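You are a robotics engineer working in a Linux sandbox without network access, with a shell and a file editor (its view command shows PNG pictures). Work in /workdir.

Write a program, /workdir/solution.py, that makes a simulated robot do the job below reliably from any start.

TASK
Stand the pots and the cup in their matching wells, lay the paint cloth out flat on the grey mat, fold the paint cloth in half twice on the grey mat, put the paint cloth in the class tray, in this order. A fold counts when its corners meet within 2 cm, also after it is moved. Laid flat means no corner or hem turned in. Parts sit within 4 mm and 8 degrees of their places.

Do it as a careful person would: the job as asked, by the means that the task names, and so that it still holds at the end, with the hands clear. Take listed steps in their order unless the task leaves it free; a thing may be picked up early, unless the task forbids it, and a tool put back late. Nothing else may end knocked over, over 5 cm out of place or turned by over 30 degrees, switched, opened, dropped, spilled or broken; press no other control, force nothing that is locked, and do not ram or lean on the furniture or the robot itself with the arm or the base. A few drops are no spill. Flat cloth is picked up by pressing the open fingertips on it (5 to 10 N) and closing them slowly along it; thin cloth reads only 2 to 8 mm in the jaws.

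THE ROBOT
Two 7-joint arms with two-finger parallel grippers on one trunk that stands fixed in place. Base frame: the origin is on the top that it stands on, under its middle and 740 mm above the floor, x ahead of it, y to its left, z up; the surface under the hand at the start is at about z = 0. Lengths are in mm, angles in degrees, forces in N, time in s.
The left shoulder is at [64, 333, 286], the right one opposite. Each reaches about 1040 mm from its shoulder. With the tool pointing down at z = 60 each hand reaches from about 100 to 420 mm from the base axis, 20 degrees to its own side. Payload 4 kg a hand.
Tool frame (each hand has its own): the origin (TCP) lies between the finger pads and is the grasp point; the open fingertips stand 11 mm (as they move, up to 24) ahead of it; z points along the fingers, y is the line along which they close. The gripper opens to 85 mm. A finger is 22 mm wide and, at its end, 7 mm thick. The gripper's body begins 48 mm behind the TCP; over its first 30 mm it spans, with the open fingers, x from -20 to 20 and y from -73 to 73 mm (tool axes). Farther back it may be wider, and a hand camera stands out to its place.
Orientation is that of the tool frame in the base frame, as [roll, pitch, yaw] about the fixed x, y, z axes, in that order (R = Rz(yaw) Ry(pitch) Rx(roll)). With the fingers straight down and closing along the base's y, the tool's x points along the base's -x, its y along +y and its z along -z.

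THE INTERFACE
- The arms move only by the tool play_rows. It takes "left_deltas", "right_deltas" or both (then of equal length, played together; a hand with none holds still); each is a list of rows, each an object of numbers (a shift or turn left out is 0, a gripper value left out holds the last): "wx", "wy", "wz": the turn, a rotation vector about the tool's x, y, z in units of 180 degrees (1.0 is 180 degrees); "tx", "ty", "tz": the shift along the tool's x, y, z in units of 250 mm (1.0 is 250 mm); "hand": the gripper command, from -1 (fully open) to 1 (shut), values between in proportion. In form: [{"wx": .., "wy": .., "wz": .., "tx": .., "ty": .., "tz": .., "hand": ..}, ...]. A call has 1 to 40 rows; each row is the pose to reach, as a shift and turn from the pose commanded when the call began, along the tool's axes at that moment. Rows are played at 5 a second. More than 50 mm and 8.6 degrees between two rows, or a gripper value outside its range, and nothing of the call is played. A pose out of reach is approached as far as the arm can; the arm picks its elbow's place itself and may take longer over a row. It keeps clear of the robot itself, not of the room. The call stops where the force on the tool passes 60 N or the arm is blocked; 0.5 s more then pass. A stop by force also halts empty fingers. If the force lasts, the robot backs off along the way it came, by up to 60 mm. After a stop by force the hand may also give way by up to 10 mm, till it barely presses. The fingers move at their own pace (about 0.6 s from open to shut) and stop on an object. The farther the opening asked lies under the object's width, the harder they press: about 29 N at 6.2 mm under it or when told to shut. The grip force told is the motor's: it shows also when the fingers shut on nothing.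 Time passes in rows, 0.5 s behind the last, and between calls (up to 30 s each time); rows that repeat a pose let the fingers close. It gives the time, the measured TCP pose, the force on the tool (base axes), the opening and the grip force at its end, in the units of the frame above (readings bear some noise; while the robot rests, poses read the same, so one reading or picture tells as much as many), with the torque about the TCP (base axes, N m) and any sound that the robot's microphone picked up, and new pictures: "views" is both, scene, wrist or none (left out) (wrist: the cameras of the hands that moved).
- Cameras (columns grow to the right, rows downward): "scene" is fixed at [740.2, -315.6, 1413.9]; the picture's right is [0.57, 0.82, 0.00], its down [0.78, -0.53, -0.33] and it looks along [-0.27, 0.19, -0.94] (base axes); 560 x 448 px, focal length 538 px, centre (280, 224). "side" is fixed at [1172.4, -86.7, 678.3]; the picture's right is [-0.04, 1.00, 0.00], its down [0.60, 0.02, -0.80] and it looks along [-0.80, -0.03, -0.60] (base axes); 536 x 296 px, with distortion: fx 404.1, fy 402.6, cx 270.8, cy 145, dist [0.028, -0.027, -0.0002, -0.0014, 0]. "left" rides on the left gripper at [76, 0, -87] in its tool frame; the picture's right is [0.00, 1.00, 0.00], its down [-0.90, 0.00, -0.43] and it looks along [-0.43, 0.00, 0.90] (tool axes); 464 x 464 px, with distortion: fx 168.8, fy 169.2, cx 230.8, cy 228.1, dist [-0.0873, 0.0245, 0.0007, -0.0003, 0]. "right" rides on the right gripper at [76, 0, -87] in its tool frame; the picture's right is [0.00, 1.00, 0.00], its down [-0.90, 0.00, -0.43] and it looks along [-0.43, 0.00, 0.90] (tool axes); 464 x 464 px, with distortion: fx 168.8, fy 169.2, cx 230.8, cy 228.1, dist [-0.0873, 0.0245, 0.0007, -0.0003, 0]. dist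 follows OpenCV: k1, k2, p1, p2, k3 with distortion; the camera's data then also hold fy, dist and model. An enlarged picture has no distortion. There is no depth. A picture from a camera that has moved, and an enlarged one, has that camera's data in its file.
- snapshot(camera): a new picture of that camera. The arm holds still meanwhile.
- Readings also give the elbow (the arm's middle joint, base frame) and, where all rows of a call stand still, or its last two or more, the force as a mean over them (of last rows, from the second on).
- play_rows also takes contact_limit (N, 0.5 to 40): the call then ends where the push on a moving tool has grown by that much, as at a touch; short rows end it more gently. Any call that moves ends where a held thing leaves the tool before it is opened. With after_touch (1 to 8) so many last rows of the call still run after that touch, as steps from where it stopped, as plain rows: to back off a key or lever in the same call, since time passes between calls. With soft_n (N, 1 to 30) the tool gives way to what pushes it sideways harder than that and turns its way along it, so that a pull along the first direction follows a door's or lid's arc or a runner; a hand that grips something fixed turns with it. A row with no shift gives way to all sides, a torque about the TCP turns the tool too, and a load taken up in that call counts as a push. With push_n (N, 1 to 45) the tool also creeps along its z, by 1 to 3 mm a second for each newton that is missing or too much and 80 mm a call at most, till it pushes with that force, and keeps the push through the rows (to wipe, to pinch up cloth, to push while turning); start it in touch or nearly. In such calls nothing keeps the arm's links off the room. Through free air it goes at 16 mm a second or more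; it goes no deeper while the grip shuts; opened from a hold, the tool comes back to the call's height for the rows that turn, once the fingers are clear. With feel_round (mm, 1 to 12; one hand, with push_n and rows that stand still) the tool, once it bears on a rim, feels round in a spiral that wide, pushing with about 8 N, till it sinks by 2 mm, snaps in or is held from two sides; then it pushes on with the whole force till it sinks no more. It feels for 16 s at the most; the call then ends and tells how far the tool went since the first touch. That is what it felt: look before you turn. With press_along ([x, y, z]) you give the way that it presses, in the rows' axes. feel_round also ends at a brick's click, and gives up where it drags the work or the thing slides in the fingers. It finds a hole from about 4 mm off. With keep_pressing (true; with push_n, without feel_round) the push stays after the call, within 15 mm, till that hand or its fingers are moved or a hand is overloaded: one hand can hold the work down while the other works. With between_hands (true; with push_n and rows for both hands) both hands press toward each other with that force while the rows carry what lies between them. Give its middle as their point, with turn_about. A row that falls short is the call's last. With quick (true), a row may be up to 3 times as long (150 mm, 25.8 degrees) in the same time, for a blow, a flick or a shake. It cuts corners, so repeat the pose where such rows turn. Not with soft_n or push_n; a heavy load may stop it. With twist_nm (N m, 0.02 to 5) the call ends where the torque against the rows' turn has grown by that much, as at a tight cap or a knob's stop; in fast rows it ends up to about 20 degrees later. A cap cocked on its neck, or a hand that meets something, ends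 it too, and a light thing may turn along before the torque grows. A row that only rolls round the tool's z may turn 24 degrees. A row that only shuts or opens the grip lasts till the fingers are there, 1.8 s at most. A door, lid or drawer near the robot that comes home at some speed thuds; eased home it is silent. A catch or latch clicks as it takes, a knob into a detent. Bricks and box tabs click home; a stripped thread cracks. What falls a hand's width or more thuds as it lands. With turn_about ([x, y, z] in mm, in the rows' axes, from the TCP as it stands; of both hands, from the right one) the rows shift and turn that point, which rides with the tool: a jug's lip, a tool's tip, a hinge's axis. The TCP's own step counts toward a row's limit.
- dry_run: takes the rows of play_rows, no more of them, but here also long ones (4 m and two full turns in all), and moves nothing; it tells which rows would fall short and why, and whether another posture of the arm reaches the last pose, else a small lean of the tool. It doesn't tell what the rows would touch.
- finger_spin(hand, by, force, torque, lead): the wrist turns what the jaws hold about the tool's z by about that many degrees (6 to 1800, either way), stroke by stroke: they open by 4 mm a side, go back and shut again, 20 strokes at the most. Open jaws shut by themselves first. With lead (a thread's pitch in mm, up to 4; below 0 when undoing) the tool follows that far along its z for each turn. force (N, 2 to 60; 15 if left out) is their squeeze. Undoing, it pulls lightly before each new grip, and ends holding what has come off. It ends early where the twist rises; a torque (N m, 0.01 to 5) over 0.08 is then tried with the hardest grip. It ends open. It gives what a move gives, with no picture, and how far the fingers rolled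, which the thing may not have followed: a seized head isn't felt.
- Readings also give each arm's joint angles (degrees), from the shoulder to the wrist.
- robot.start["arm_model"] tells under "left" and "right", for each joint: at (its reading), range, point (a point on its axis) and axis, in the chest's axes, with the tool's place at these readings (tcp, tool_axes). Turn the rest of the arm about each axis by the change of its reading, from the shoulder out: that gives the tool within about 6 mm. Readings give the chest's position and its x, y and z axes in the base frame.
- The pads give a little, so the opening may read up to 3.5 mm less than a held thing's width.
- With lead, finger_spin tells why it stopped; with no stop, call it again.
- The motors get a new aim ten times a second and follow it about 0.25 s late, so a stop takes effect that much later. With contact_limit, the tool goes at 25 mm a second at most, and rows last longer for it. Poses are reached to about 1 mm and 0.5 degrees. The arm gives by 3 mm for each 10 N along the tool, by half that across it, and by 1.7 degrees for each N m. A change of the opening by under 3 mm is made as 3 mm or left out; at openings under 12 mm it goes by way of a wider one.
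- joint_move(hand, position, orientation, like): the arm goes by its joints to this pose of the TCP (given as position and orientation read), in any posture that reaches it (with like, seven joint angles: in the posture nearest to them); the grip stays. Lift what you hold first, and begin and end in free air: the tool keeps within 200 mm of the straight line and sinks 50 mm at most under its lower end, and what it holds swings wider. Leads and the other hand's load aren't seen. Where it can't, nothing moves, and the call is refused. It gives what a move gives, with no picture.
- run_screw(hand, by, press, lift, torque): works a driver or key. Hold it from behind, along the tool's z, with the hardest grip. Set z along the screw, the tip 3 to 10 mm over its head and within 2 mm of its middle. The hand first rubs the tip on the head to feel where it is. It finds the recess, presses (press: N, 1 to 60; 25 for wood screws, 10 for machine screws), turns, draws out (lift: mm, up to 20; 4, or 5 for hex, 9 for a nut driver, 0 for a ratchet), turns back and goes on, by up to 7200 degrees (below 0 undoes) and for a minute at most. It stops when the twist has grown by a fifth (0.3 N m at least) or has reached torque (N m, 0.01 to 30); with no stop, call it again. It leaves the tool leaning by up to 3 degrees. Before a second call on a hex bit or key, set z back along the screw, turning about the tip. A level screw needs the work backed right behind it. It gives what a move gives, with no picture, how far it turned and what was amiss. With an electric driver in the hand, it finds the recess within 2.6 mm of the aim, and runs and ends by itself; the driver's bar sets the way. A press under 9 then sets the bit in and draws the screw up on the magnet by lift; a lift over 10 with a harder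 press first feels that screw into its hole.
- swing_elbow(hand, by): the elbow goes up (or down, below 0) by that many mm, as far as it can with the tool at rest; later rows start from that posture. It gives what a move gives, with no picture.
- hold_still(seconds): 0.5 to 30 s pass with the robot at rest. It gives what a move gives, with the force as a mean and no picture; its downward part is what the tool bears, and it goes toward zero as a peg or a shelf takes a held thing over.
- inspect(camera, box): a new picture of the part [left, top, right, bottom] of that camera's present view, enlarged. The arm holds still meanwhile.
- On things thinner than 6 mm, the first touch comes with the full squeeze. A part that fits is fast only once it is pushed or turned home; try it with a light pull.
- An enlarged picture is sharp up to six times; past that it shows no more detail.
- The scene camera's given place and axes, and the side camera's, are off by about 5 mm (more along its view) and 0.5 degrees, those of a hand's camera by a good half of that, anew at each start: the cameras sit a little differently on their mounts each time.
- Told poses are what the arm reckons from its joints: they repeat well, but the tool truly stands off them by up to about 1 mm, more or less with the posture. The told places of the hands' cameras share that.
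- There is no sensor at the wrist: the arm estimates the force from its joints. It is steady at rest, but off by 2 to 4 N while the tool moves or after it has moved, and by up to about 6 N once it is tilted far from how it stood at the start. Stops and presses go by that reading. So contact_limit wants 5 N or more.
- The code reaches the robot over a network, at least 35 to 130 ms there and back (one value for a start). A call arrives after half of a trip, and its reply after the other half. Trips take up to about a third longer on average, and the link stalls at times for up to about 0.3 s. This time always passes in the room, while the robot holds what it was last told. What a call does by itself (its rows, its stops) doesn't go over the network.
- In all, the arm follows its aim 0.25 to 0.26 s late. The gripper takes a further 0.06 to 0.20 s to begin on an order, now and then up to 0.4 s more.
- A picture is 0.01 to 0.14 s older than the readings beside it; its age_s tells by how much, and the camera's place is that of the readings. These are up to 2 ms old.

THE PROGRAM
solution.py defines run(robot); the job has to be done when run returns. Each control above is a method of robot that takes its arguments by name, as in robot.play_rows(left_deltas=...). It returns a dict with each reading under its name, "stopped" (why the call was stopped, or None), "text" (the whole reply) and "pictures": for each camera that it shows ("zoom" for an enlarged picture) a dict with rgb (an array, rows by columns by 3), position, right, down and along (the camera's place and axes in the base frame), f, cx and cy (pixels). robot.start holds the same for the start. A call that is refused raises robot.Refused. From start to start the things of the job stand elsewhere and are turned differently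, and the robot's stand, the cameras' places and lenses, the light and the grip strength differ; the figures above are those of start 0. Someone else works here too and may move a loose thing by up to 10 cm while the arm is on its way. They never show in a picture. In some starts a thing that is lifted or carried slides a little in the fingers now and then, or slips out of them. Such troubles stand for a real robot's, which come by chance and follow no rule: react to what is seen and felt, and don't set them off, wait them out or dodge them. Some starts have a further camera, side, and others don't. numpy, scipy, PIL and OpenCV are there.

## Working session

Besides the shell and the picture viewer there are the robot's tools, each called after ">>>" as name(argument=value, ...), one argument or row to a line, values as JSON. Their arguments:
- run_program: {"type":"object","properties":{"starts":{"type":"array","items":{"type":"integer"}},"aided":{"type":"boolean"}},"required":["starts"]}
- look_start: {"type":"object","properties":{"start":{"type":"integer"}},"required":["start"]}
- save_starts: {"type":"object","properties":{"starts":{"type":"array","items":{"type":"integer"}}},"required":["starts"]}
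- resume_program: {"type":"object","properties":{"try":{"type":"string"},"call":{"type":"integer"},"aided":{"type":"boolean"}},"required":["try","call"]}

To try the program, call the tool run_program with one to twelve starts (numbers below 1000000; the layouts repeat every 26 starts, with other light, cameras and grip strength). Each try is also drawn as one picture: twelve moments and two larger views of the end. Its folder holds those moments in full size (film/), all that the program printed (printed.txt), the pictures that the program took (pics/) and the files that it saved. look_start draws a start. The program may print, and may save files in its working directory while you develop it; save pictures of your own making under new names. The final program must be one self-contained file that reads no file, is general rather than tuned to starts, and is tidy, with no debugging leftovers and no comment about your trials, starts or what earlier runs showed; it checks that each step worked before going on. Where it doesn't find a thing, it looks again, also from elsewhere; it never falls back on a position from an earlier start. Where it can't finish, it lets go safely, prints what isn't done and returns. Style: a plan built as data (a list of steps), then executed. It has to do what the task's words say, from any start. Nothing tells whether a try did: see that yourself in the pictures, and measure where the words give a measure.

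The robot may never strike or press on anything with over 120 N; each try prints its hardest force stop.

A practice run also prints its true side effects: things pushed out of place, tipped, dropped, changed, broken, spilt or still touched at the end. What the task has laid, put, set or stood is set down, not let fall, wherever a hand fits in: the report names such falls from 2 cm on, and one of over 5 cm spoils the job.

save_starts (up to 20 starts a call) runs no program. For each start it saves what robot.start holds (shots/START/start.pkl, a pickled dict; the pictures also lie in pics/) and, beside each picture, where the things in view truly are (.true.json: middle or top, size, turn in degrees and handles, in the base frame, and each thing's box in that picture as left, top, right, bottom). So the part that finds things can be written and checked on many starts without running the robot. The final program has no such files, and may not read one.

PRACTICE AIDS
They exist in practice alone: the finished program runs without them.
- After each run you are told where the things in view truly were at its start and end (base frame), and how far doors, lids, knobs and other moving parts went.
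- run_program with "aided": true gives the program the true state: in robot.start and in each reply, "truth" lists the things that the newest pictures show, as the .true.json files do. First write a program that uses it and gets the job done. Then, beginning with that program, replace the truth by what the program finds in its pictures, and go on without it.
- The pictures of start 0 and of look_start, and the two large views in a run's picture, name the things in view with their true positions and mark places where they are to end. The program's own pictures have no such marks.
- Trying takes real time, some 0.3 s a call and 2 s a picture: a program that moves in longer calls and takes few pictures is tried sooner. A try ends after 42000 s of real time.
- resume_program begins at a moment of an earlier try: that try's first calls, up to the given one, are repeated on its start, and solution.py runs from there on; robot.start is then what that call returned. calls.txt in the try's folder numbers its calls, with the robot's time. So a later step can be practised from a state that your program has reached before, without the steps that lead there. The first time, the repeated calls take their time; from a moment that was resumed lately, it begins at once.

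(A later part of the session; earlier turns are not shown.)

```bash
cd /workdir && cat src/d_pots.py src/e4.py dev.py
```

```text
CAMERA_ON_TOOL = np.array([76.0, 0.0, -87.0])
PARK = {"left": Pose((400, 540, 330), 150), "right": Pose((460, -470, 330), 110)}
REST = Pose((420, -250, 250), 180)
ROBOT_POSTS = np.array([(0, 0, 48, 50), (52, -11, 15, 105), (52, 11, 15, 105), (25, 0, 28, 105), (-10, 0, 28, 200),
                        (-50, 0, 32, 400), (-100, 0, 50, 900), (60, -330, 58, 340), (60, 330, 58, 340)], float)
SURVEY_LOOKS = [[((400, -330), 90), ((290, -130), 130)],
                [((520, -150), 90), ((360, -430), 60), ((230, -30), 170)],
                [((560, -400), 120), ((400, 50), 120), ((300, -200), 200)]]
TILTS = (0, -4, 4, *range(-56, -7, 8), *range(8, 57, 8))


def other(hand):
    return HANDS[hand == "left"]


def look_pose(hand, target, height, yaw):
    """The pose in which the hand's camera stands straight over a place."""
    pose = Pose((0, 0, 0), yaw)
    return wound(hand, pose.but(p=at(target, height) - pose.axes @ CAMERA_ON_TOOL))


def tool_pose(hand, point, yaw, tilt, depth):
    """The pose with a point this far ahead of the TCP, tilted about the line along which the jaws close."""
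    pose = Pose((0, 0, 0), yaw, tilt * along(yaw))
    return wound(hand, pose.but(p=point - depth * pose.axes[:, 2]))


@functools.lru_cache
def hand_balls(gap):
    """Balls (x, y, z, radius in the tool frame) that cover the open hand and the wrist."""
    balls = [(0, 0, -68, 21), (76, 0, -87, 25), (40, 0, -100, 25), (0, 0, -112, 38), (0, 0, -145, 46),
             (0, 0, -190, 50), (60, 0, -170, 35), (0, 0, -250, 50), (0, 0, -310, 60)]
    for side in (-1, 1):
        balls += [(x, side * (gap / 2 + 3.5), z, 4) for x in (-8, 0, 8) for z in (20, 12)]
        balls += [(0, side * (gap / 2 + 6), -2, 12), (0, side * (gap / 2 + 16), -32, 18)]
        balls += [(0, side * y, -68, 21) for y in (25, 48)]
    return np.array(balls, float)


def clearance(pose, gap, posts):
    """The least room between the hand and upright posts (x, y, radius, top)."""
    balls = hand_balls(gap)
    centres = pose.p + balls[:, :3] @ pose.axes.T
    beside = np.hypot(centres[:, :1] - posts[:, 0], centres[:, 1:2] - posts[:, 1]) - posts[:, 2]
    above = centres[:, 2:] - posts[:, 3]
    distance = np.where((beside > 0) | (above > 0), np.hypot(np.maximum(beside, 0), np.maximum(above, 0)),
                        np.maximum(beside, above))
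    return float((distance - balls[:, 3:]).min(initial=1000.0))


def cloth_posts(views):
    """Upright posts that fill the heap of cloth."""
    grid = Grid(*TABLE, 4.0)
    seen = [view.sample(view.clear, grid.points()) for view in views]
    tops = np.zeros(grid.x.shape)
    for z in (5, 20, 35):
        cloth = [view.sample(np.maximum(view.paints["beige"], view.paints["red"]), grid.points(z)) for view in views]
        likely = np.min([1 - shown * (1 - share) for shown, share in zip(seen, cloth)], axis=0) * np.max(seen, axis=0)
        labels, _ = ndimage.label(ndimage.binary_opening(cv2.blur(likely, (3, 3)) > 0.4, np.ones((3, 3))))
        tops[labels == 1 + np.argmax(np.bincount(labels.ravel(), minlength=2)[1:])] = z + 10
    tops = np.maximum(tops, np.minimum(80, 8 * ndimage.distance_transform_edt(tops > 0)))
    keep = (tops > 0) & (np.indices(tops.shape) % 2 == 0).all(axis=0)
    return np.column_stack([grid.x[keep], grid.y[keep], np.full(keep.sum(), 7.0), tops[keep]])


class Hold:
    """How a vessel sits in a hand: at which of its heights, how far ahead of the TCP, and at what tilt."""

    def __init__(self, hand, vessel, lie, yaw, tilt, slope, depth):
        self.hand, self.vessel, self.tilt, self.slope, self.depth = hand, vessel, tilt, slope, depth
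        self.level = vessel.height / 2 if slope else vessel.height - 14
        self.hang = math.hypot(vessel.height / 2, vessel.rim) if slope else self.level
        self.width = 2 * float(np.interp((self.level + 11) / vessel.height, *vessel.profile))
        self.open = round(2 * vessel.rim + 16)
        self.point = lie.centre + (self.level - vessel.height / 2) * lie.axis
        self.grasp = tool_pose(hand, self.point, yaw, tilt, depth)

    def pose(self, point, yaw, slope):
        """The hand's pose that has the held point there, with the vessel at that slope."""
        return tool_pose(self.hand, point, yaw, self.tilt - self.slope + slope, self.depth)


Goal = collections.namedtuple("Goal", "point yaw slope in_well")


class PotWork:
    """Stands the pots and the cup in their wells."""

    def __init__(self, rig):
        self.rig = rig
        self.tray = None
        self.lies = {}
        self.stood = set()
        self.upset = set()
        self.ruled_out = collections.defaultdict(list)
        self.cloth = np.zeros((0, 4))

    def way_to(self, hand, pose):
        """A way for the hand that stays above everything on the table."""
        here = self.rig.pose(hand)
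        if norm((pose.p - here.p)[:2]) < 15 and abs(pose.yaw - here.yaw) < 15:
            return [pose]
        lifted = here.but(z=max(here.p[2], 115))
        return [lifted] + swing(hand, lifted, pose.but(z=max(pose.p[2], 115))) + [pose]

    def look(self, hand, pose, gap=None):
        self.rig.move({hand: self.way_to(hand, pose)}, gap=gap, rest=1, views="wrist")
        return self.rig.view(hand)

    def park(self, hand):
        if norm(self.rig.pose(hand).p - PARK[hand].p) > 30:
            self.rig.move({hand: self.way_to(hand, PARK[hand])})

    def barred(self, vessel):
        """Circles in which the vessel isn't looked for from afar."""
        wells = [(*self.tray.well(v), 36) for v in POTS + [CUP] if v is vessel or vessel not in self.upset]
        return wells + [post[:3] for post in ROBOT_POSTS] + self.ruled_out[vessel]

    def survey(self, looks):
        """Looks over the table from above and notes where the vessels and the cloth are."""
        rig, views = self.rig, []
        for target, yaw in looks:
            here = {hand: rig.pose(hand) for hand in HANDS}
            goal = {"right": look_pose("right", target, 400, yaw), "left": PARK["left"]}
            rig.move({hand: [here[hand].but(z=max(here[hand].p[2], 150)), goal[hand]] for hand in HANDS},
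                     gap=FULL_GAP, rest=1, views="wrist")
            views.append(rig.view("right"))
        self.cloth = cloth_posts(views)
        self.tray = self.tray or find_tray(views)
        for vessel in (set(POTS + [CUP]) - self.stood) if self.tray else ():
            place, sure = find_vessel(views, vessel, Grid(*TABLE, 3.0), self.barred(vessel))
            log("survey", vessel.name, place, round(sure, 2), true_xy(rig, vessel))  #D
            if sure > 0.35:
                self.lies[vessel] = Lie(at(place, vessel.height / 2), UP, 0.0)

    def look_at_tray(self, yaw, height=205.0):
        view = self.look("right", look_pose("right", self.tray.dots()[2], height, yaw))
        dots = find_dots(view, self.tray, 10)
        if len(dots) < 3:
            self.tray = find_tray([view]) or self.tray
            dots = find_dots(view, self.tray, 10)
        return view, dots

    def find_wells(self):
        """Finds the tray; its marks, seen closely from several sides, also tell how the camera sits."""
        for looks in SURVEY_LOOKS:
            self.survey(looks)
            sightings = []
            for yaw, height in ((90, 260), (90, 190), (175, 190), (260, 200)) if self.tray else ():
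                view, dots = self.look_at_tray(yaw, height)
                if len(dots) >= 3:
                    sightings.append((view, dots))
                    self.tray = fit_tray(self.tray, sightings[-1:], False)[0]
            if len(sightings) >= 2:
                tray, mount, miss = fit_tray(self.tray, sightings, True)
                log("tray", tray.centre.round(2), round(tray.yaw, 2), tray.paints, mount.round(2), miss)  #D
                if miss < 2:
                    self.tray, self.rig.mount["right"] = tray, mount
                    return
            self.tray = None
        raise Trouble("the tray's wells weren't found")

    def check_tray(self):
        """Looks where the tray is now, and returns that view."""
        yaw = self.tray.yaw + (90 if self.rig.pose("right").yaw < 180 else 270)
        for height in (205, 380, 205):
            view, dots = self.look_at_tray(yaw, height)
            if len(dots) >= 3 and height < 300:
                tray = fit_tray(self.tray, [(view, dots)], False)[0]
                log("  tray check", len(dots), (tray.dots() - self.tray.dots())[[0, 4], :2].round(1).tolist())  #D
                if np.abs(tray.dots() - self.tray.dots()).max() > 0.8:
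                    self.tray = tray
                break
        return view

    def tray_stays(self):
        """Whether the marks that show past the held vessel are still where they were."""
        view = self.rig.view("right")
        misses = [norm(pixel - view.pixels(self.tray.dots()[k])) for k, pixel in find_dots(view, self.tray, 10).items()]
        log("  dots", np.round(misses, 2))  #D
        return bool(misses) and np.median(misses) < 2.5

    def posts(self, but):
        """The table, the tray and the other vessels."""
        posts = [(300, 0, 2000, 0), (*self.tray.place(Tray.BAY), 135, Tray.FLOOR)]
        posts += [(*self.tray.place((u, v)), 15, Tray.TOP) for u in (-106, -90, -74) for v in np.linspace(-109, 109, 15)]
        walls = [(117, v) for v in range(-120, 121, 6)] + [(u, v) for u in range(-60, 120, 6) for v in (-120, 120)]
        posts += [(*self.tray.place(uv), 4, Tray.TOP) for uv in walls]
        for vessel, lie in self.lies.items():
            radius = vessel.rim + 1 + norm(lie.axis[:2]) * vessel.height / 3
            posts += [(*lie.centre[:2], radius, lie.centre[2] + vessel.height / 2)] * (vessel is not but)
        posts += [(*self.tray.well(v), v.rim + 1, v.height + Tray.FLOOR) for v in self.stood - {but}]
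        return np.array(posts, float)

    def holds(self, hand, vessel, lie):
        """The ways to grip the vessel that leave room for the hand, each with its cost."""
        slope = math.degrees(math.acos(np.clip(lie.axis[2], -1, 1)))
        turns = [(heading(lie.axis), slope), (heading(lie.axis) + 180, -slope)]
        if abs(lie.axis[2]) > 0.98:
            turns = [(yaw, end) for yaw in range(0, 360, 10) for end in ((0,) if slope < 90 else (180, -180))]
        posts, here, found = self.posts(vessel), self.rig.pose(hand), []
        for (yaw, slope), tilt, depth in itertools.product(turns, TILTS, (13, 17, 21, 24)[:4 if len(turns) == 2 else 3]):
            hold = Hold(hand, vessel, lie, yaw, tilt, slope, depth)
            spare = posture(hand, hold.grasp)[1]
            if spare < 2 or depth == 17 and not slope:
                continue
            room, own, soft = (clearance(hold.grasp, hold.open, near) for near in (posts, ROBOT_POSTS, self.cloth))
            if room > 1.5 and own > -14:
                found.append((2.0 * max(14 - room, 0) * (not slope) + 1.5 * max(20 - own, 0) + 3.0 * max(8 - soft, 0)
                              + 0.5 * abs(tilt) + 0.08 * max(18 - spare, 0) ** 2 + 2.0 * (depth - 13)
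                              + 0.03 * abs(hold.grasp.yaw - here.yaw), hold))
        return sorted(found, key=lambda option: option[0])

    def best_goal(self, hold, wells=True):
        """Where to take a held vessel, with the cost: its well, else upright on the mat, else lying there."""
        vessel, posts, options = hold.vessel, self.posts(hold.vessel), []
        if wells and hold.hand == "right" and not hold.slope:
            point = at(self.tray.well(vessel), Tray.FLOOR + hold.level)
            options += [(0, Goal(point, self.tray.yaw + turn, 0, True)) for turn in (90, 270)]
        for spot in (self.tray.place((u, v)) for v in (310, 390) for u in (-60, -150, 30)):
            if all(norm(lie.centre[:2] - spot) > 90 for v, lie in self.lies.items() if v is not vessel):
                bearing = heading(spot - SHOULDER[hold.hand][:2])
                options += [(100, Goal(at(spot, hold.level), bearing + turn, 0, False)) for turn in range(30, 331, 30)]
                options += [(200, Goal(at(spot, vessel.rim), bearing + turn, math.copysign(90, hold.slope), False))
                            for turn in (90, 270) if hold.slope]
        ranked = sorted(((cost + 0.05 * abs(hold.pose(*goal[:3]).yaw - hold.grasp.yaw), goal) for cost, goal in options
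                         if abs(hold.tilt - hold.slope + goal.slope) < 73), key=lambda option: option[0])
        for cost, goal in ranked:
            poses = [hold.pose(goal.point, goal.yaw, slope) for slope in (goal.slope, hold.slope)]
            if (min(posture(hold.hand, pose)[1] for pose in poses) > (6 if goal.in_well else 14)
                    and clearance(poses[0], round(hold.width + 10), posts) > 1):
                return cost, goal
        return math.inf, None

    def carry_way(self, hold, start, goal):
        """The way of a held vessel to over its goal, just clear of what stands between."""
        hand, options = hold.hand, []
        posts = np.vstack([self.posts(hold.vessel), self.cloth])
        over = hold.pose(goal.point, goal.yaw, hold.slope)
        round_the_heap = hold.pose(at(self.tray.place((-80, 160)), 0), goal.yaw, hold.slope)
        for stops in ([start, over], [start, round_the_heap, over])[:1 + goal.in_well]:
            way = [start] + [pose for a, b in zip(stops, stops[1:]) for pose in swing(hand, a, b)]
            poses = [a.toward(b, share) for a, b in zip(way, way[1:]) for share in np.linspace(0, 1, 6)]
            line = np.array([pose.p + hold.depth * pose.axes[:, 2] for pose in poses])[:, :2]
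            gaps = np.linalg.norm(line[:, None] - posts[:, :2], axis=2) - posts[:, 2] - hold.vessel.rim
            close = gaps.min(axis=0) < np.clip(np.minimum(gaps[0], gaps[-1]) - 4, 2, 20)
            z = posts[close, 3].max() + 10 + hold.hang - hold.depth * start.axes[2, 2]
            z = max(z, hold.grasp.p[2] + 12)
            while z < 200 and min(clearance(pose.but(z=z), round(hold.width), posts) for pose in poses[::2]) < 7:
                z += 10
            options.append((z + 0.15 * np.linalg.norm(np.diff(line, axis=0), axis=1).sum(), [p.but(z=z) for p in way]))
        way = min(options, key=lambda option: option[0])[1]
        if goal.slope != hold.slope:
            high = at(goal.point, hold.hang + 10)
            way += [hold.pose(high, goal.yaw, slope) for slope in np.linspace(hold.slope, goal.slope, 5)]
        return way

    def plan(self, hand, vessel, lie):
        """A hold and a goal for which the robot finds the whole way in reach, or None."""
        holds, refused = self.holds(hand, vessel, lie), []
        while holds and len(refused) < 12:
            options = []
            for cost, hold in holds:
                if options and cost > min(option[0] for option in options):
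                    break
                more, goal = self.best_goal(hold)
                options.append((cost + more, hold, goal))
            _, hold, goal = min(options, key=lambda option: option[0])
            if goal is None:
                break
            log("  try", hand, round(hold.grasp.yaw), hold.tilt, round(hold.slope), hold.depth, goal, round(_, 1))  #D
            way = self.way_to(hand, hold.grasp.shifted(50 * UP)) + [hold.grasp]
            if self.rig.reachable({hand: way + self.carry_way(hold, hold.grasp, goal) + [hold.pose(*goal[:3])]}):
                return hold, goal
            refused.append(hold)
            if len(refused) != 2 or not self.rig.reset_elbow(hand, PARK[hand] if hand == "left" else REST):
                holds = [(cost, h) for cost, h in holds
                         if abs(h.grasp.yaw - hold.grasp.yaw) > 25 or abs(h.tilt - hold.tilt) > 10]
        return None

    def sight(self, hold, lie):
        """Hovers over a standing vessel and tells where the hand's camera sees it, or None."""
        vessel = hold.vessel
        view = self.look(hold.hand, hold.grasp.but(z=vessel.height + 50), hold.open)
        place, sure = find_vessel([view], vessel, Grid.around(lie.centre, 170, 2.0), self.barred(vessel))
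        seen = fit_vessel([view], vessel, at(place, vessel.height / 2), UP, (5, 0, 0))
        log("  sight", vessel.name, round(sure, 2), seen.centre.round(1), round(seen.score, 2), true_xy(self.rig, vessel))  #D
        return seen if sure > 0.4 and seen.score > (0.75 if norm(seen.centre - lie.centre) < 30 else 0.5) else None

    def examine(self, vessel, near):
        """Looks at a vessel closely from three sides; returns how it lies, or None."""
        hand, views = "right", []
        posts, target = np.vstack([self.posts(vessel), self.cloth, ROBOT_POSTS]), at(near, 25)
        poses = [tool_pose(hand, target, yaw, tilt, depth) for yaw in range(0, 360, 20)
                 for tilt in range(-40, 41, 10) for depth in (85, 130)]
        poses = [pose for pose in poses if posture(hand, pose)[1] > 10 and clearance(pose, FULL_GAP, posts) > 20]
        for _ in range(9):
            def merit(pose):
                camera = pose.p + pose.axes @ CAMERA_ON_TOOL - target
                apart = min((norm(unit(camera) - unit(view.position - target)) for view in views), default=0.0)
                return (min(apart, 0.7) + 0.5 * min(unit(camera)[2], 0.85) - norm(camera) / 400
                        - norm(pose.lean) / 300 - abs(pose.yaw - self.rig.pose(hand).yaw) / 1200)

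            if len(views) == 3 or not poses:
                break
            pose = max(poses, key=merit)
            poses = [p for p in poses if abs(p.yaw - pose.yaw) > 25 or norm(p.lean - pose.lean) > 15]
            if self.rig.reachable({hand: self.way_to(hand, pose)}):
                views.append(self.look(hand, pose, FULL_GAP))
        lie = fit_any_lie(views, vessel, near) if len(views) > 1 else None
        log("  examine", vessel.name, len(views), lie, true_xy(self.rig, vessel))  #D
        return lie if lie and lie.score > 0.72 else None

    def lower(self, hand, pose):
        """Goes down to a pose or to the first touch; returns how high above the pose that was."""
        for _ in range(4):
            before = self.rig.now[hand + "_ft_force"][2]
            stopped = self.rig.move({hand: pose}, speed=25, contact_limit=8)
            if not stopped or self.rig.now[hand + "_ft_force"][2] > min(before + 3, 4):
                break
        return self.rig.pose(hand).p[2] - pose.p[2]

    def grip(self, hold):
        """Closes the hand on the vessel; tells whether it holds it."""
        rig, hand = self.rig, hold.hand
        rig.move({hand: self.way_to(hand, hold.grasp.shifted(32 * UP))}, gap=hold.open)
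        if self.lower(hand, hold.grasp) < 4:
            rig.move({hand: hold.grasp}, gap=hold.width - hold.vessel.squeeze, rest=1)
            if self.holding(hold) and rig.gap(hand) < 2 * hold.vessel.rim + 3:
                return True
        self.let_go(hold)
        return False

    def holding(self, hold):
        return self.rig.gap(hold.hand) > hold.width - hold.vessel.squeeze + 1.8

    def let_go(self, hold):
        here = self.rig.pose(hold.hand)
        gap = 2 * hold.vessel.rim + 10
        self.rig.play({hold.hand: [(here, gap)] * 2 + [(here.shifted(k * 15 * UP), gap) for k in (1, 2, 4)]})

    def insert(self, hold, goal):
        """Lowers the held vessel into its well; tells whether it went in."""
        rig, hand = self.rig, hold.hand
        if not self.tray_stays():
            self.check_tray()
            goal = goal._replace(point=at(self.tray.well(hold.vessel), goal.point[2]),
                                 yaw=goal.yaw + wrap(2 * (self.tray.yaw + 90 - goal.yaw)) / 2)
            rig.move({hand: self.way_to(hand, hold.pose(*goal[:3]).shifted(60 * UP))})
        floor = hold.pose(*goal[:3]).shifted(-2 * UP)
        height = self.lower(hand, floor)
        log("  insert height", round(height, 2))  #D
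        if 12 < height < 32 and self.holding(hold):
            down = [float(v) for v in rig.pose(hand).axes.T @ -UP]
            rig.move({hand: rig.pose(hand)}, rest=1, push_n=10, feel_round=4, press_along=down)
            return rig.pose(hand).p[2] - floor.p[2] < max(12, height - 10)
        return height <= 12

    def move_vessel(self, hold, goal):
        """Takes the vessel to its goal; returns the place at which it was set down, or None."""
        rig, hand = self.rig, hold.hand
        if not self.grip(hold):
            return hold.point
        while goal:
            rig.move({hand: self.carry_way(hold, rig.pose(hand), goal)}, speed=170, rest=1, views="wrist")
            log("  over goal", goal.point.round(1), true_xy(rig, hold.vessel))  #D
            if not self.holding(hold):
                break
            if not goal.in_well:
                self.lower(hand, hold.pose(*goal[:3]).shifted(-4 * UP))
            elif not self.insert(hold, goal) and self.holding(hold):
                log("  insert failed")  #D
                rig.move({hand: rig.pose(hand).shifted(20 * UP)})
                goal = self.best_goal(hold, wells=False)[1]
                continue
            held = self.holding(hold)
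            self.let_go(hold)
            return goal.point if held else None
        log("  DROPPED")  #D
        self.let_go(hold)
        return None

    def is_seated(self, vessel, view):
        """Whether the view shows the vessel upright in its well."""
        shown = vessel._replace(height=vessel.height + Tray.FLOOR - Tray.TOP, foot=vessel.foot + 1.2)
        centre = at(self.tray.well(vessel), Tray.TOP + shown.height / 2)
        lie = fit_vessel([view], shown, centre, UP, (3, 0, 0))
        log("  seated?", vessel.name, (lie.centre - centre)[:2].round(1), round(lie.score, 2), true_xy(self.rig, vessel))  #D
        return lie.score > 0.7 and norm(lie.centre - centre) < 4

    def locate(self, vessel, searches):
        """Searches for a vessel whose place isn't known; at last it may be at its own well."""
        self.survey(SURVEY_LOOKS[searches % len(SURVEY_LOOKS)])
        if vessel in self.upset and (vessel not in self.lies or searches % 2):
            self.lies[vessel] = Lie(at(self.tray.well(vessel), vessel.height / 2), UP, 0.0)

    def stand(self, vessel):
        searches = 0
        for _ in range(24):
            if vessel not in self.lies:
                self.locate(vessel, searches)
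                searches += 1
                continue
            lie = noted = self.lies.pop(vessel)
            if vessel in self.upset:
                if norm(noted.centre[:2] - self.tray.centre) < 200 and self.is_seated(vessel, self.check_tray()):
                    self.stood.add(vessel)
                    return
                lie = self.examine(vessel, noted.centre)
                if lie is None:
                    self.ruled_out[vessel].append((*noted.centre[:2], 25))
                    continue
            plan = self.plan("right", vessel, lie)
            if plan is None:
                self.park("right")
                plan = self.plan("left", vessel, lie)
            if plan is None:
                self.ruled_out[vessel].append((*lie.centre[:2], 25))
                continue
            hold, goal = plan
            if vessel not in self.upset:
                lie = self.sight(hold, noted)
                if lie is None or norm(lie.centre - noted.centre) > 15:
                    self.lies[vessel] = lie or noted
                    self.upset |= {vessel} if lie is None else set()
                    self.park("left")
                    continue
                hold = Hold(hold.hand, vessel, lie, hold.grasp.yaw, hold.tilt, 0, hold.depth)
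            place = self.move_vessel(hold, goal)
            self.park("left")
            self.ruled_out[vessel].clear()
            self.upset.add(vessel)
            if place is not None:
                self.lies[vessel] = Lie(at(place, vessel.height / 2), UP, 0.0)
        raise Trouble("the %s isn't in its well" % vessel.name)
def run(robot):
    g = Rig(robot); W = PotWork(g)
    W.find_wells()
    for v in [CUP] + POTS:
        try: W.stand(v)
        except Trouble as e:
            print('trouble', e)
    log('POTS DONE', len(W.stood))
import pickle, json, glob, os, sys
import numpy as np, cv2
def load(*parts):
    ns={}
    src=''.join(open(f'/workdir/src/{p}.py').read() for p in parts)
    exec(compile(src,'parts','exec'),ns); return ns
def shot(i): return pickle.load(open(f'/workdir/shots/{i}/start.pkl','rb'))
def true(i):
    T={}
    for f in glob.glob(f'/workdir/shots/{i}/pics/*.true.json'):
        for t in json.load(open(f))['things']:
            n=t['name'].split()[0]
            if n=='class': n='tray' if 'centre' in t else 'floor'
            T[n]=t
    return T
def pic(f):
    f=f[:-4] if f.endswith('.png') else f
    d=json.load(open(f+'.json')); d['rgb']=cv2.imread(f+'.png')[...,::-1].copy(); return d
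def save(f,im): cv2.imwrite('/workdir/v/'+f,np.ascontiguousarray(np.clip(im,0,255).astype(np.uint8)[...,::-1]) if im.ndim==3 else im)
def tiles(ims,cols):
    H=max(i.shape[0] for i in ims);W=max(i.shape[1] for i in ims)
    M=np.zeros(((len(ims)+cols-1)//cols*H,cols*W,3),np.uint8)
    for k,i in enumerate(ims):
        if i.ndim==2: i=np.dstack([i]*3)
        M[k//cols*H:k//cols*H+i.shape[0],k%cols*W:k%cols*W+i.shape[1]]=np.clip(i,0,255)
    return M
import re
def runviews(run,ns,hand='right',gap=None):
    """wrist views of a run with the mount from its log; .tcp is worked out from the camera"""
    m=np.zeros(6); gaps=[]
    for l in open(f'/workdir/runs/{run}/log.txt'):
        if l.startswith('tray ') and hand=='right': m=np.array(re.findall(r'\[(.*?)\]',l)[2].split(),float)
        if l.startswith('mount '+hand): m=np.array(re.findall(r'\[(.*?)\]',l)[0].split(),float)
        q=re.search(hand[0]+r':\[(.*?)\] F\[(.*?)\] g([\d.]+)',l)
        if q and l.rstrip().endswith(('right','left')): gaps.append((np.array(q[1].split(','),float),float(q[3]),float(re.search(r't=([\d.]+)',l)[1])))
    out=[]
    for f in sorted(glob.glob(f'/workdir/runs/{run}/pics/*_{hand}.png'))[1:]:
        P=pic(f); d,a=np.array(P['down']),np.array(P['along']); x=-0.9026*d-0.4305*a; z=-0.4305*d+0.9026*a
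        tcp=np.array(P['position'])-76*x+87*z
        g=min(gaps,key=lambda g:np.linalg.norm(g[0]-tcp))
        v=ns['View'](P,g[1]).remounted(m); v.name=os.path.basename(f)[:3]; v.tcp=tcp; v.gap=g[1]; v.t=g[2]; out.append(v)
    return out
```

```bash
cd /workdir && cat src/e5.py cl.sh looks.py; ls runs; cat runs/009_start10/calls.txt | head -50; nproc; free -m
```

```text
import os
def look(g, xy, tag, zoom=False):
    pose = eased('right', at(xy, 0), 0) and None
    yaw = heading(np.asarray(xy[:2]) - SHOULDER['right'][:2]) + 180
    pose = look_pose('right', xy, 450, yaw)
    here = {h: g.pose(h) for h in HANDS}
    ways = {}
    for h, goal in (('left', PARK['left'].but(yaw=180)), ('right', pose)):
        up = here[h].but(z=max(here[h].p[2], 130)); ways[h] = [up, goal]
    g.move(ways, gap=85, rest=1, views='wrist')
    log('LOOK', tag)
    C, m = truth(g)
    if zoom: g.call('inspect', camera='right', box=[112, 20, 352, 260])
    if g.now['t'] > 330 or time.time() - T0 > 3300: raise Trouble('time')
    return C[:, :2], m

def lay_path(end, d, hang, drag, turn=0):
    s = hang + drag
    return [(at(end - d * s * a, z), turn) for a, z in ((1, hang + 15), (0.85, hang * 0.8), (0.5, hang * 0.4), (0.25, hang * 0.15), (0.1, 14), (0, 5))]

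def one_hand(g, H, mat, xy, inward):
    choices = []
    for dev in (0, -25, 25):
      for way, ex in ((90, 140), (-90, 230), (0, 210), (45, 180), (135, 180)):
        d = along(way); end = mat + (40, 0) + d * ex
        turn = wrap(way + 180 - inward - dev)
        for t in (turn, turn - math.copysign(180, turn)):
            choices.append((abs(dev) * 0.3 + 0.1 * abs(t) + (way != 90) * 20, [Pinch(xy, inward + dev, 0)], [[(at(xy, 60), 0), (at(xy + 50 * along(inward), 250), 0), (at(xy + 80 * along(inward), 440), 0)] + lay_path(end, d, 430, 60, t)]))
    poses, ways = H.plan(choices)
    g.move(H.approach(poses), gap=H.gap); H.pinch(poses)
    g.move({h: w[:4] for h, w in ways.items()}); g.move({h: w[4:] for h, w in ways.items()}, speed=170)
    H.release(poses)

def two_hand(g, H, mat, pinches, hang, way, edge):
    y0 = max(mat[1] - 70, 0) if edge < 400 else mat[1] - 30
    x0 = mat[0] + 70
    a, b = pinches[0].xy, pinches[1].xy
    if a[1] < b[1]: pinches = pinches[::-1]; a, b = b, a
    turn = wrap(90 - heading(a - b)); span = norm(a - b) - 8
    d = along(way); end = np.array([x0, y0]) + d * (hang / 2 - 10)
    mid = lay_path(end, d, hang, 70)
    paths = [[(at(p.xy, 50), 0), (at((p.xy + mid[0][0][:2] + (0, s * span / 2)) / 2, hang * 0.7), turn / 2), (mid[0][0] + (0, s * span / 2, 0), turn)] for p, s in zip(pinches, (1, -1))]
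    poses, ways = H.plan([(0, pinches, paths)])
    g.move(H.approach(poses), gap=H.gap); H.pinch(poses)
    g.move(ways, speed=170, rest=1, views='wrist'); truth(g)
    if not H.holding(HANDS):
        log('MISSED'); g.move({h: w[0] for h, w in ways.items()}); H.release(poses); return
    span = H.stretch(edge + 20); log('SPAN', span, edge); g.call('hold_still', seconds=0.5); trace(g, HANDS); truth(g)
    if 'side' in g.robot.start['pictures']: g.call('snapshot', camera='side')
    span -= 6
    ways = follow({h: g.pose(h) for h in HANDS}, [[(p + (0, s * span / 2, 0), 0) for p, _ in mid] for s in (1, -1)])
    g.move(ways, speed=150, rest=1, views='wrist'); truth(g)
    H.release(poses, d)

def edge_pinches(a, b, inside, inset, side=16, top=0):
    e = unit(b - a); n = np.array([-e[1], e[0]]); n *= np.sign(n @ (inside[:2] - a))
    return [Pinch(a + e * side + n * inset, heading(n), top), Pinch(b - e * side + n * inset, heading(n), top)]

def fold(g, H, options, inset, top, over):
    choices = []
    for a, b, a2, b2 in options:
        P = edge_pinches(a, b, (a2 + b2) / 2, inset, top=top); Q = edge_pinches(a2, b2, (a + b) / 2, over)
        paths = []
        for p, q in zip(P, Q):
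            L = norm(q.xy - p.xy)
            paths.append([(at(p.xy + (q.xy - p.xy) * s, z), 0) for s, z in ((0.02, 25), (0.15, 0.25 * L), (0.35, 0.36 * L), (0.55, 0.37 * L), (0.8, 0.24 * L), (0.95, 30), (1, 6 + 2 * top))])
        choices.append((0, P, paths))
    poses, ways = H.plan(choices)
    g.move(H.approach(poses), gap=H.gap); H.pinch(poses)
    g.move({h: w[:2] for h, w in ways.items()}, speed=120, views='wrist'); truth(g)
    g.move({h: w[2:] for h, w in ways.items()}, speed=120, rest=1, views='wrist'); truth(g)
    w = ways['left']; H.release(poses, unit((w[-1].p - w[0].p)[:2]))

def run(robot):
    g = Rig(robot); H = ClothHands(g); log(os.getcwd())
    mat = np.array(thing(robot.start, 'grey mat')[0]['top'])[:2]
    inset = 12 if mat[0] < 380 else 22; log('inset', inset)
    try:
        C, m = truth(g); C = C[:, :2]
        d = unit(m[:2] - C[3]); one_hand(g, H, mat, C[3] + 25 * d, heading(d))
        C, m = look(g, mat + (40, -20), 'kite')
        d = unit(C[1] - C[3])
        two_hand(g, H, mat, [Pinch(C[3] + 26 * d, heading(d), 0), Pinch(C[1] - 26 * d, heading(-d), 0)], 230, 180, DIAGONAL - 30)
        C, m = look(g, mat + (40, -20), 'triangle')
        pairs = sorted([(0, 1), (2, 3)], key=lambda p: -norm(C[p[0]] - C[p[1]]))
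        i, j = pairs[0]
        two_hand(g, H, mat, edge_pinches(C[i], C[j], m, inset, 22), SHORT, 180, LONG - 20)
        C, m = look(g, mat + (60, -50), 'flat1', True)
        i, j = pairs[1]
        two_hand(g, H, mat, edge_pinches(C[i], C[j], m, inset), SHORT, 0, LONG - 10)
        C, m = look(g, mat + (60, -50), 'flat2', True)
        k = 0 if norm(C[0] - C[1]) < norm(C[1] - C[2]) else 1
        C = np.roll(C, -k, axis=0)
        fold(g, H, [(C[0], C[1], C[3], C[2]), (C[3], C[2], C[0], C[1])], inset, 0, 0)
        C, m = look(g, m, 'fold1', True)
        C = np.roll(C, -k, axis=0)
        a, b = (C[0] + C[3]) / 2, (C[1] + C[2]) / 2
        n = np.array([-(b - a)[1], (b - a)[0]]); n = unit(n * np.sign(n @ (m[:2] - a))) * (LONG / 2 - 8)
        fold(g, H, [(a, a + n, b, b + n), (b, b + n, a, a + n)], inset, 1, 0)
        C, m = look(g, m, 'fold2', True)
    except Exception as e:
        import traceback; log(traceback.format_exc())
#!/bin/sh
# cl.sh RUN_startS : short cloth log
sed "s/'centre'/c/; s/'own_corners'/C/; s/'size': \[[^]]*\], //; s/'turn': [-0-9.]*, //; s/\.0\([],]\)/\1/g; s/, /,/g; s/ q\[[^]]*\]//g" runs/$1/log.txt | grep -v 'dry: every' | cut -c1-${2:-170}
import sys,glob,os,re,json,numpy as np,cv2,dev
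ns=dev.load('a_motion','b_camera')
run=sys.argv[1]; rows=[]
for d in sorted(glob.glob(f'runs/{run}_start*'),key=lambda d:int(d.split('start')[1])):
    if len(sys.argv)>2 and d.split('start')[1] not in sys.argv[2:]: continue
    ims=[]
    for f in sorted(glob.glob(d+'/pics/*_right.png'))[1:]:
        P=dev.pic(f)
        if abs(P['position'][2]-450)>6 or P['along'][2]>-0.8: continue
        v=ns['View'](P); c=np.array(P['position'][:2]); G=ns['Grid'](c-260,c+260,2.0)
        im=v.sample(v.rgb,G.points(2)).astype(np.uint8)[::-1,::-1].copy(); cv2.putText(im,d.split('start')[1]+':'+os.path.basename(f)[:3],(3,14),0,0.45,(255,255,0),1); ims.append(im)
    rows.append(ims)
n=max(map(len,rows)); z=np.zeros_like(rows[0][0])
dev.save('a.png',dev.tiles([i for r in rows for i in r+[z]*(n-len(r))],n))
003_start0
004_start0
005_start10
005_start2
005_start22
005_start7
006_start11
006_start22
007_start1
007_start10
007_start11
007_start13
007_start15
007_start19
007_start22
007_start23
007_start24
007_start25
007_start4
007_start7
008_start1
008_start10
008_start11
008_start19
008_start22
008_start25
008_start4
008_start7
009_start0
009_start10
009_start13
009_start2
009_start22
009_start25
010_start10
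1 0.5 s dry_run
2 7.0 s play_rows
3 8.2 s play_rows
4 9.5 s play_rows
5 12.1 s play_rows
6 16.3 s play_rows
7 21.3 s play_rows
8 23.6 s play_rows
9 26.3 s play_rows
10 26.4 s dry_run
11 29.9 s play_rows
12 31.1 s play_rows
13 32.4 s play_rows
14 35.5 s play_rows
15 38.4 s play_rows
16 40.5 s play_rows
17 41.5 s hold_still
18 41.6 s snapshot
19 45.7 s play_rows
20 48.9 s play_rows
21 51.4 s play_rows
22 51.5 s dry_run
23 55.5 s play_rows
24 56.6 s play_rows
25 57.9 s play_rows
26 61.4 s play_rows
27 64.8 s play_rows
28 66.6 s play_rows
29 67.6 s hold_still
30 67.6 s snapshot
31 72.1 s play_rows
32 74.3 s play_rows
33 77.6 s play_rows
34 77.7 s inspect
35 77.8 s dry_run
36 81.7 s play_rows
37 82.9 s play_rows
38 84.2 s play_rows
39 96.4 s play_rows
40 100.2 s play_rows
41 101.7 s play_rows
42 102.8 s hold_still
43 102.8 s snapshot
44 107.1 s play_rows
45 109.5 s play_rows
46 113.0 s play_rows
47 113.0 s inspect
48 113.1 s dry_run
49 120.4 s play_rows
50 121.5 s play_rows
2
               total        used        free      shared  buff/cache   available
Mem:            3984         347        3623          13         237        3637
Swap:              0           0           0
```

```bash
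cd /workdir && grep TRUE runs/010_start10/log.txt | head -20; cat runs/010_start10/calls.txt | tail -30; cat runs/010_start10/printed.txt | tail -20; ls runs/010_start10 runs/010_start10/pics | head -80
```

```text
  TRUE cloth {'centre': [414.0, 149.0, 2.0], 'top_z': 20.0, 'own_corners': [[293.0, 336.0, 19.0], [292.0, -42.0, 15.0], [562.0, -37.0, 7.0], [533.0, 353.0, 1.0]], 'lies_open': 0.96}
  TRUE cloth {'centre': [418.0, 147.0, 2.0], 'top_z': 13.0, 'own_corners': [[275.0, 335.0, 7.0], [300.0, -46.0, 13.0], [565.0, -38.0, 5.0], [541.0, 351.0, 2.0]], 'lies_open': 0.98}
  TRUE cloth {'centre': [418.0, 147.0, 2.0], 'top_z': 13.0, 'own_corners': [[275.0, 335.0, 7.0], [300.0, -46.0, 13.0], [565.0, -38.0, 5.0], [541.0, 351.0, 2.0]], 'lies_open': 0.98}
  TRUE cloth {'centre': [418.0, 147.0, 2.0], 'top_z': 13.0, 'own_corners': [[275.0, 335.0, 7.0], [300.0, -46.0, 13.0], [565.0, -38.0, 5.0], [541.0, 351.0, 2.0]], 'lies_open': 0.98}
  TRUE cloth {'centre': [424.0, 144.0, 2.0], 'top_z': 13.0, 'own_corners': [[271.0, 325.0, 3.0], [309.0, -49.0, 13.0], [578.0, -39.0, 4.0], [537.0, 350.0, 1.0]], 'lies_open': 0.98}
  TRUE cloth {'centre': [424.0, 145.0, 2.0], 'top_z': 13.0, 'own_corners': [[271.0, 323.0, 1.0], [308.0, -46.0, 13.0], [577.0, -36.0, 4.0], [540.0, 347.0, 1.0]], 'lies_open': 0.98}
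  TRUE cloth {'centre': [424.0, 145.0, 2.0], 'top_z': 13.0, 'own_corners': [[271.0, 323.0, 1.0], [308.0, -46.0, 13.0], [577.0, -36.0, 4.0], [540.0, 347.0, 1.0]], 'lies_open': 0.98}
  TRUE cloth {'centre': [424.0, 145.0, 2.0], 'top_z': 13.0, 'own_corners': [[271.0, 324.0, 1.0], [308.0, -46.0, 13.0], [577.0, -36.0, 4.0], [540.0, 347.0, 1.0]], 'lies_open': 0.98}
  TRUE cloth {'centre': [424.0, 145.0, 2.0], 'top_z': 13.0, 'own_corners': [[271.0, 324.0, 2.0], [308.0, -46.0, 13.0], [577.0, -36.0, 4.0], [540.0, 347.0, 1.0]], 'lies_open': 0.98}
  TRUE cloth {'centre': [425.0, 148.0, 8.0], 'top_z': 43.0, 'own_corners': [[301.0, 334.0, 1.0], [309.0, -36.0, 15.0], [575.0, -24.0, 4.0], [520.0, 345.0, 1.0]], 'lies_open': 0.85}
  TRUE cloth {'centre': [324.0, 68.0, 63.0], 'top_z': 154.0, 'own_corners': [[293.0, 211.0, 21.0], [311.0, -9.0, 14.0], [433.0, 88.0, 4.0], [312.0, 204.0, 24.0]], 'lies_open': 0.22}
  TRUE cloth {'centre': [424.0, 70.0, 11.0], 'top_z': 56.0, 'own_corners': [[346.0, 211.0, 7.0], [345.0, -21.0, 15.0], [482.0, 85.0, 1.0], [357.0, 203.0, 2.0]], 'lies_open': 0.32}
  TRUE cloth {'centre': [411.0, 69.0, 10.0], 'top_z': 42.0, 'own_corners': [[339.0, 214.0, 4.0], [336.0, -23.0, 12.0], [471.0, 83.0, 1.0], [349.0, 206.0, 2.0]], 'lies_open': 0.34}
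  TRUE cloth {'centre': [415.0, 73.0, 10.0], 'top_z': 41.0, 'own_corners': [[355.0, 228.0, 2.0], [336.0, -23.0, 12.0], [471.0, 83.0, 1.0], [364.0, 217.0, 1.0]], 'lies_open': 0.35}
  TRUE cloth {'centre': [415.0, 73.0, 10.0], 'top_z': 41.0, 'own_corners': [[355.0, 228.0, 2.0], [336.0, -23.0, 12.0], [471.0, 83.0, 1.0], [364.0, 217.0, 1.0]], 'lies_open': 0.35}
  TRUE cloth {'centre': [415.0, 73.0, 10.0], 'top_z': 41.0, 'own_corners': [[355.0, 228.0, 2.0], [336.0, -23.0, 12.0], [471.0, 83.0, 1.0], [364.0, 217.0, 1.0]], 'lies_open': 0.35}
  TRUE cloth {'centre': [415.0, 73.0, 10.0], 'top_z': 41.0, 'own_corners': [[355.0, 228.0, 2.0], [336.0, -23.0, 12.0], [471.0, 83.0, 1.0], [364.0, 217.0, 1.0]], 'lies_open': 0.35}
44 102.0 s dry_run
45 107.9 s play_rows
46 109.1 s play_rows
47 112.6 s play_rows
48 113.8 s play_rows
49 116.7 s play_rows
50 120.1 s play_rows
51 122.6 s play_rows
52 127.0 s play_rows
53 127.0 s inspect
54 127.2 s dry_run
55 132.5 s play_rows
56 133.6 s play_rows
57 137.5 s play_rows
58 138.7 s play_rows
59 141.4 s play_rows
60 144.0 s play_rows
61 146.4 s play_rows
62 150.9 s play_rows
63 151.0 s inspect
64 151.0 s dry_run
65 154.0 s play_rows
66 155.1 s play_rows
67 158.9 s play_rows
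68 160.1 s play_rows
69 166.9 s play_rows
70 169.5 s play_rows
71 172.2 s play_rows
72 175.8 s play_rows
73 175.8 s inspect
runs/010_start10:
calls.txt
film
film.png
log.txt
pics
printed.txt
solution.py

runs/010_start10/pics:
045_left.json
045_left.png
045_right.json
045_right.png
052_left.json
052_left.png
052_right.json
052_right.png
053_left.json
053_left.png
053_right.json
053_right.png
055_left.json
055_left.png
055_right.json
055_right.png
058_left.json
058_left.png
058_right.json
058_right.png
059_zoom.json
059_zoom.png
065_left.json
065_left.png
065_right.json
065_right.png
067_left.json
067_left.png
067_right.json
067_right.png
068_left.json
068_left.png
068_right.json
068_right.png
071_left.json
071_left.png
071_right.json
071_right.png
073_zoom.json
073_zoom.png
079_left.json
079_left.png
079_right.json
079_right.png
080_left.json
080_left.png
080_right.json
080_right.png
082_left.json
082_left.png
082_right.json
082_right.png
084_left.json
084_left.png
084_right.json
084_right.png
086_zoom.json
086_zoom.png
092_right.json
092_right.png
093_right.json
093_right.png
094_right.json
094_right.png
097_left.json
097_left.png
097_right.json
097_right.png
098_zoom.json
098_zoom.png
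```

```bash
cd /workdir && ./cl.sh 010_start10 200 | grep -v TRUE | head -70
```

```text
/workdir/runs/010_start10 1798483273.797369
  plan 6 {'right': (274,[0,-0]),'left': (94,[-0,0])}
     . t=82.0 R497 l:[517.5,336.1,94.5] F[0,2,1] g23.6 r:[542.4,-23.9,93.5] F[-1,2,-2] g24.0 
     . t=83.2 R500 r:[543.4,-22.7,36] F[0,1,-2] g24.0 l:[516,337.8,35.9] F[0,2,2] g23.6 
     . t=86.5 R524 r:[543.5,-22.5,25.4] F[0,2,0] g0.0 l:[517.2,336.5,25.5] F[0,2,6] g0.0 
     . t=87.7 R532 r:[542.4,-23.6,54] F[-2,1,-3] g0.0 l:[516.3,336.7,54.2] F[-1,2,-1] g0.0 right left
     . t=91.6 R545 r:[215.3,-6.1,295.4] F[0,1,-1] g0.0 l:[215.6,356.6,295.1] F[1,2,0] g0.0 right left
     . t=95.8 R563 r:[540.6,-4.9,28.8] F[0,0,-2] g0.0 l:[540.9,355.8,29.1] F[-1,2,1] g0.0 right left
     . t=98.2 R578 l:[540.3,356,73.9] F[0,2,1] g29.9 r:[539.9,-4.7,73.9] F[-1,-1,-2] g29.9 
     . t=101.8 R588 l:[400.2,538.4,330.8] F[0,2,0] g85.2 r:[375.5,108.9,362.6] F[0,1,-3] g85.2 right left
LOOK flat
  plan 27 {'right': (366,[0,0]),'left': (186,[-0,-0])}
     . t=107.9 R604 l:[543.1,154.7,93.8] F[-1,2,2] g23.6 r:[305,138.4,93.8] F[1,0,-2] g24.0 
     . t=109.1 R608 r:[305.5,138.7,35.5] F[0,0,-1] g24.0 l:[543.1,154.7,36.2] F[0,1,0] g23.6 
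     . t=112.6 R637 r:[304.8,139.6,25.8] F[0,2,0] g0.0 l:[543.3,153.7,25.6] F[1,3,5] g0.0 
     . t=113.8 R645 r:[304.1,138.8,54.9] F[-1,0,-3] g0.0 l:[543.1,155.2,54.2] F[0,3,0] g0.0 right left
     . t=116.7 R655 r:[315.4,-36.4,226.2] F[-2,1,-3] g0.0 l:[555.6,-21.7,225.3] F[0,2,1] g0.0 right left
     . t=120.1 R673 r:[291.7,200,28.5] F[-1,0,0] g0.0 l:[529.8,214.2,29.1] F[0,2,1] g0.0 right left
     . t=122.6 R687 r:[290.4,213.5,89.3] F[1,1,-1] g44.9 l:[528.5,228.2,89.3] F[-1,2,-1] g44.9 
     . t=127.0 R698 l:[398.7,539.9,330.1] F[-1,0,-1] g84.8 r:[373.1,60.1,362.7] F[-3,1,-4] g84.8 right left
LOOK fold1
  plan 68 {'right': (94,[1,-12]),'left': (274,[-1,12])}
     . t=132.5 R711 l:[413.4,321.9,95.9] F[0,1,3] g29.6 r:[422.5,159.1,95.9] F[0,1,-1] g30.4 
     . t=133.6 R714 r:[424.4,158.9,37.6] F[-1,2,-3] g30.4 l:[412,322.2,37.8] F[1,2,2] g29.6 
     . t=137.5 R748 r:[422.8,159.5,26.3] F[0,2,-3] g2.0 l:[414.1,321.7,27.3] F[1,2,5] g2.0 
     . t=138.7 R764 r:[422.5,158.9,54] F[0,1,-3] g2.0 l:[413.8,322.5,53.9] F[0,0,1] g2.0 right left
     . t=141.4 R797 r:[305.7,29.1,164.9] F[1,2,-4] g2.0 l:[295.7,193.6,165.9] F[2,1,0] g2.0 right left
     . t=144.0 R832 r:[482.3,39.6,28.9] F[-1,6,0] g2.0 l:[472.8,204.2,28.3] F[-1,0,3] g2.0 right left
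     . t=146.4 R853 r:[496.5,39,89] F[0,2,-2] g44.9 l:[486.6,206.3,88.4] F[-1,1,0] g45.2 
     . t=150.9 R865 l:[398.3,539.7,328.7] F[-1,1,0] g85.2 r:[371.9,61.3,362.2] F[0,0,-2] g84.8 right left
LOOK fold2
  plan 20 {'right': (274,[0,-0])}
     . t=154.0 R872 r:[484.9,222.6,95.6] F[-3,2,-1] g40.5 
     . t=155.1 R877 r:[483.6,221.4,33.8] F[-1,1,0] g40.5 
     . t=158.9 R906 r:[483.5,222.3,25.2] F[-2,0,3] g0.0 
     . t=160.1 R916 r:[483.4,221.6,53.8] F[0,2,-2] g0.0 right
     . t=166.9 R937 r:[577.4,-261.3,172.7] F[-1,1,0] g0.0 right
     . t=169.5 R945 r:[417.4,-262.8,36.8] F[-1,0,-1] g0.0 right
     . t=172.2 R952 r:[417,-263.3,97.8] F[-1,0,-3] g44.9 
     . t=175.8 R962 l:[400.2,540.3,330.4] F[-2,1,0] g85.2 r:[370.2,-274.4,361.9] F[-1,1,-2] g84.8 right left
LOOK tray
```

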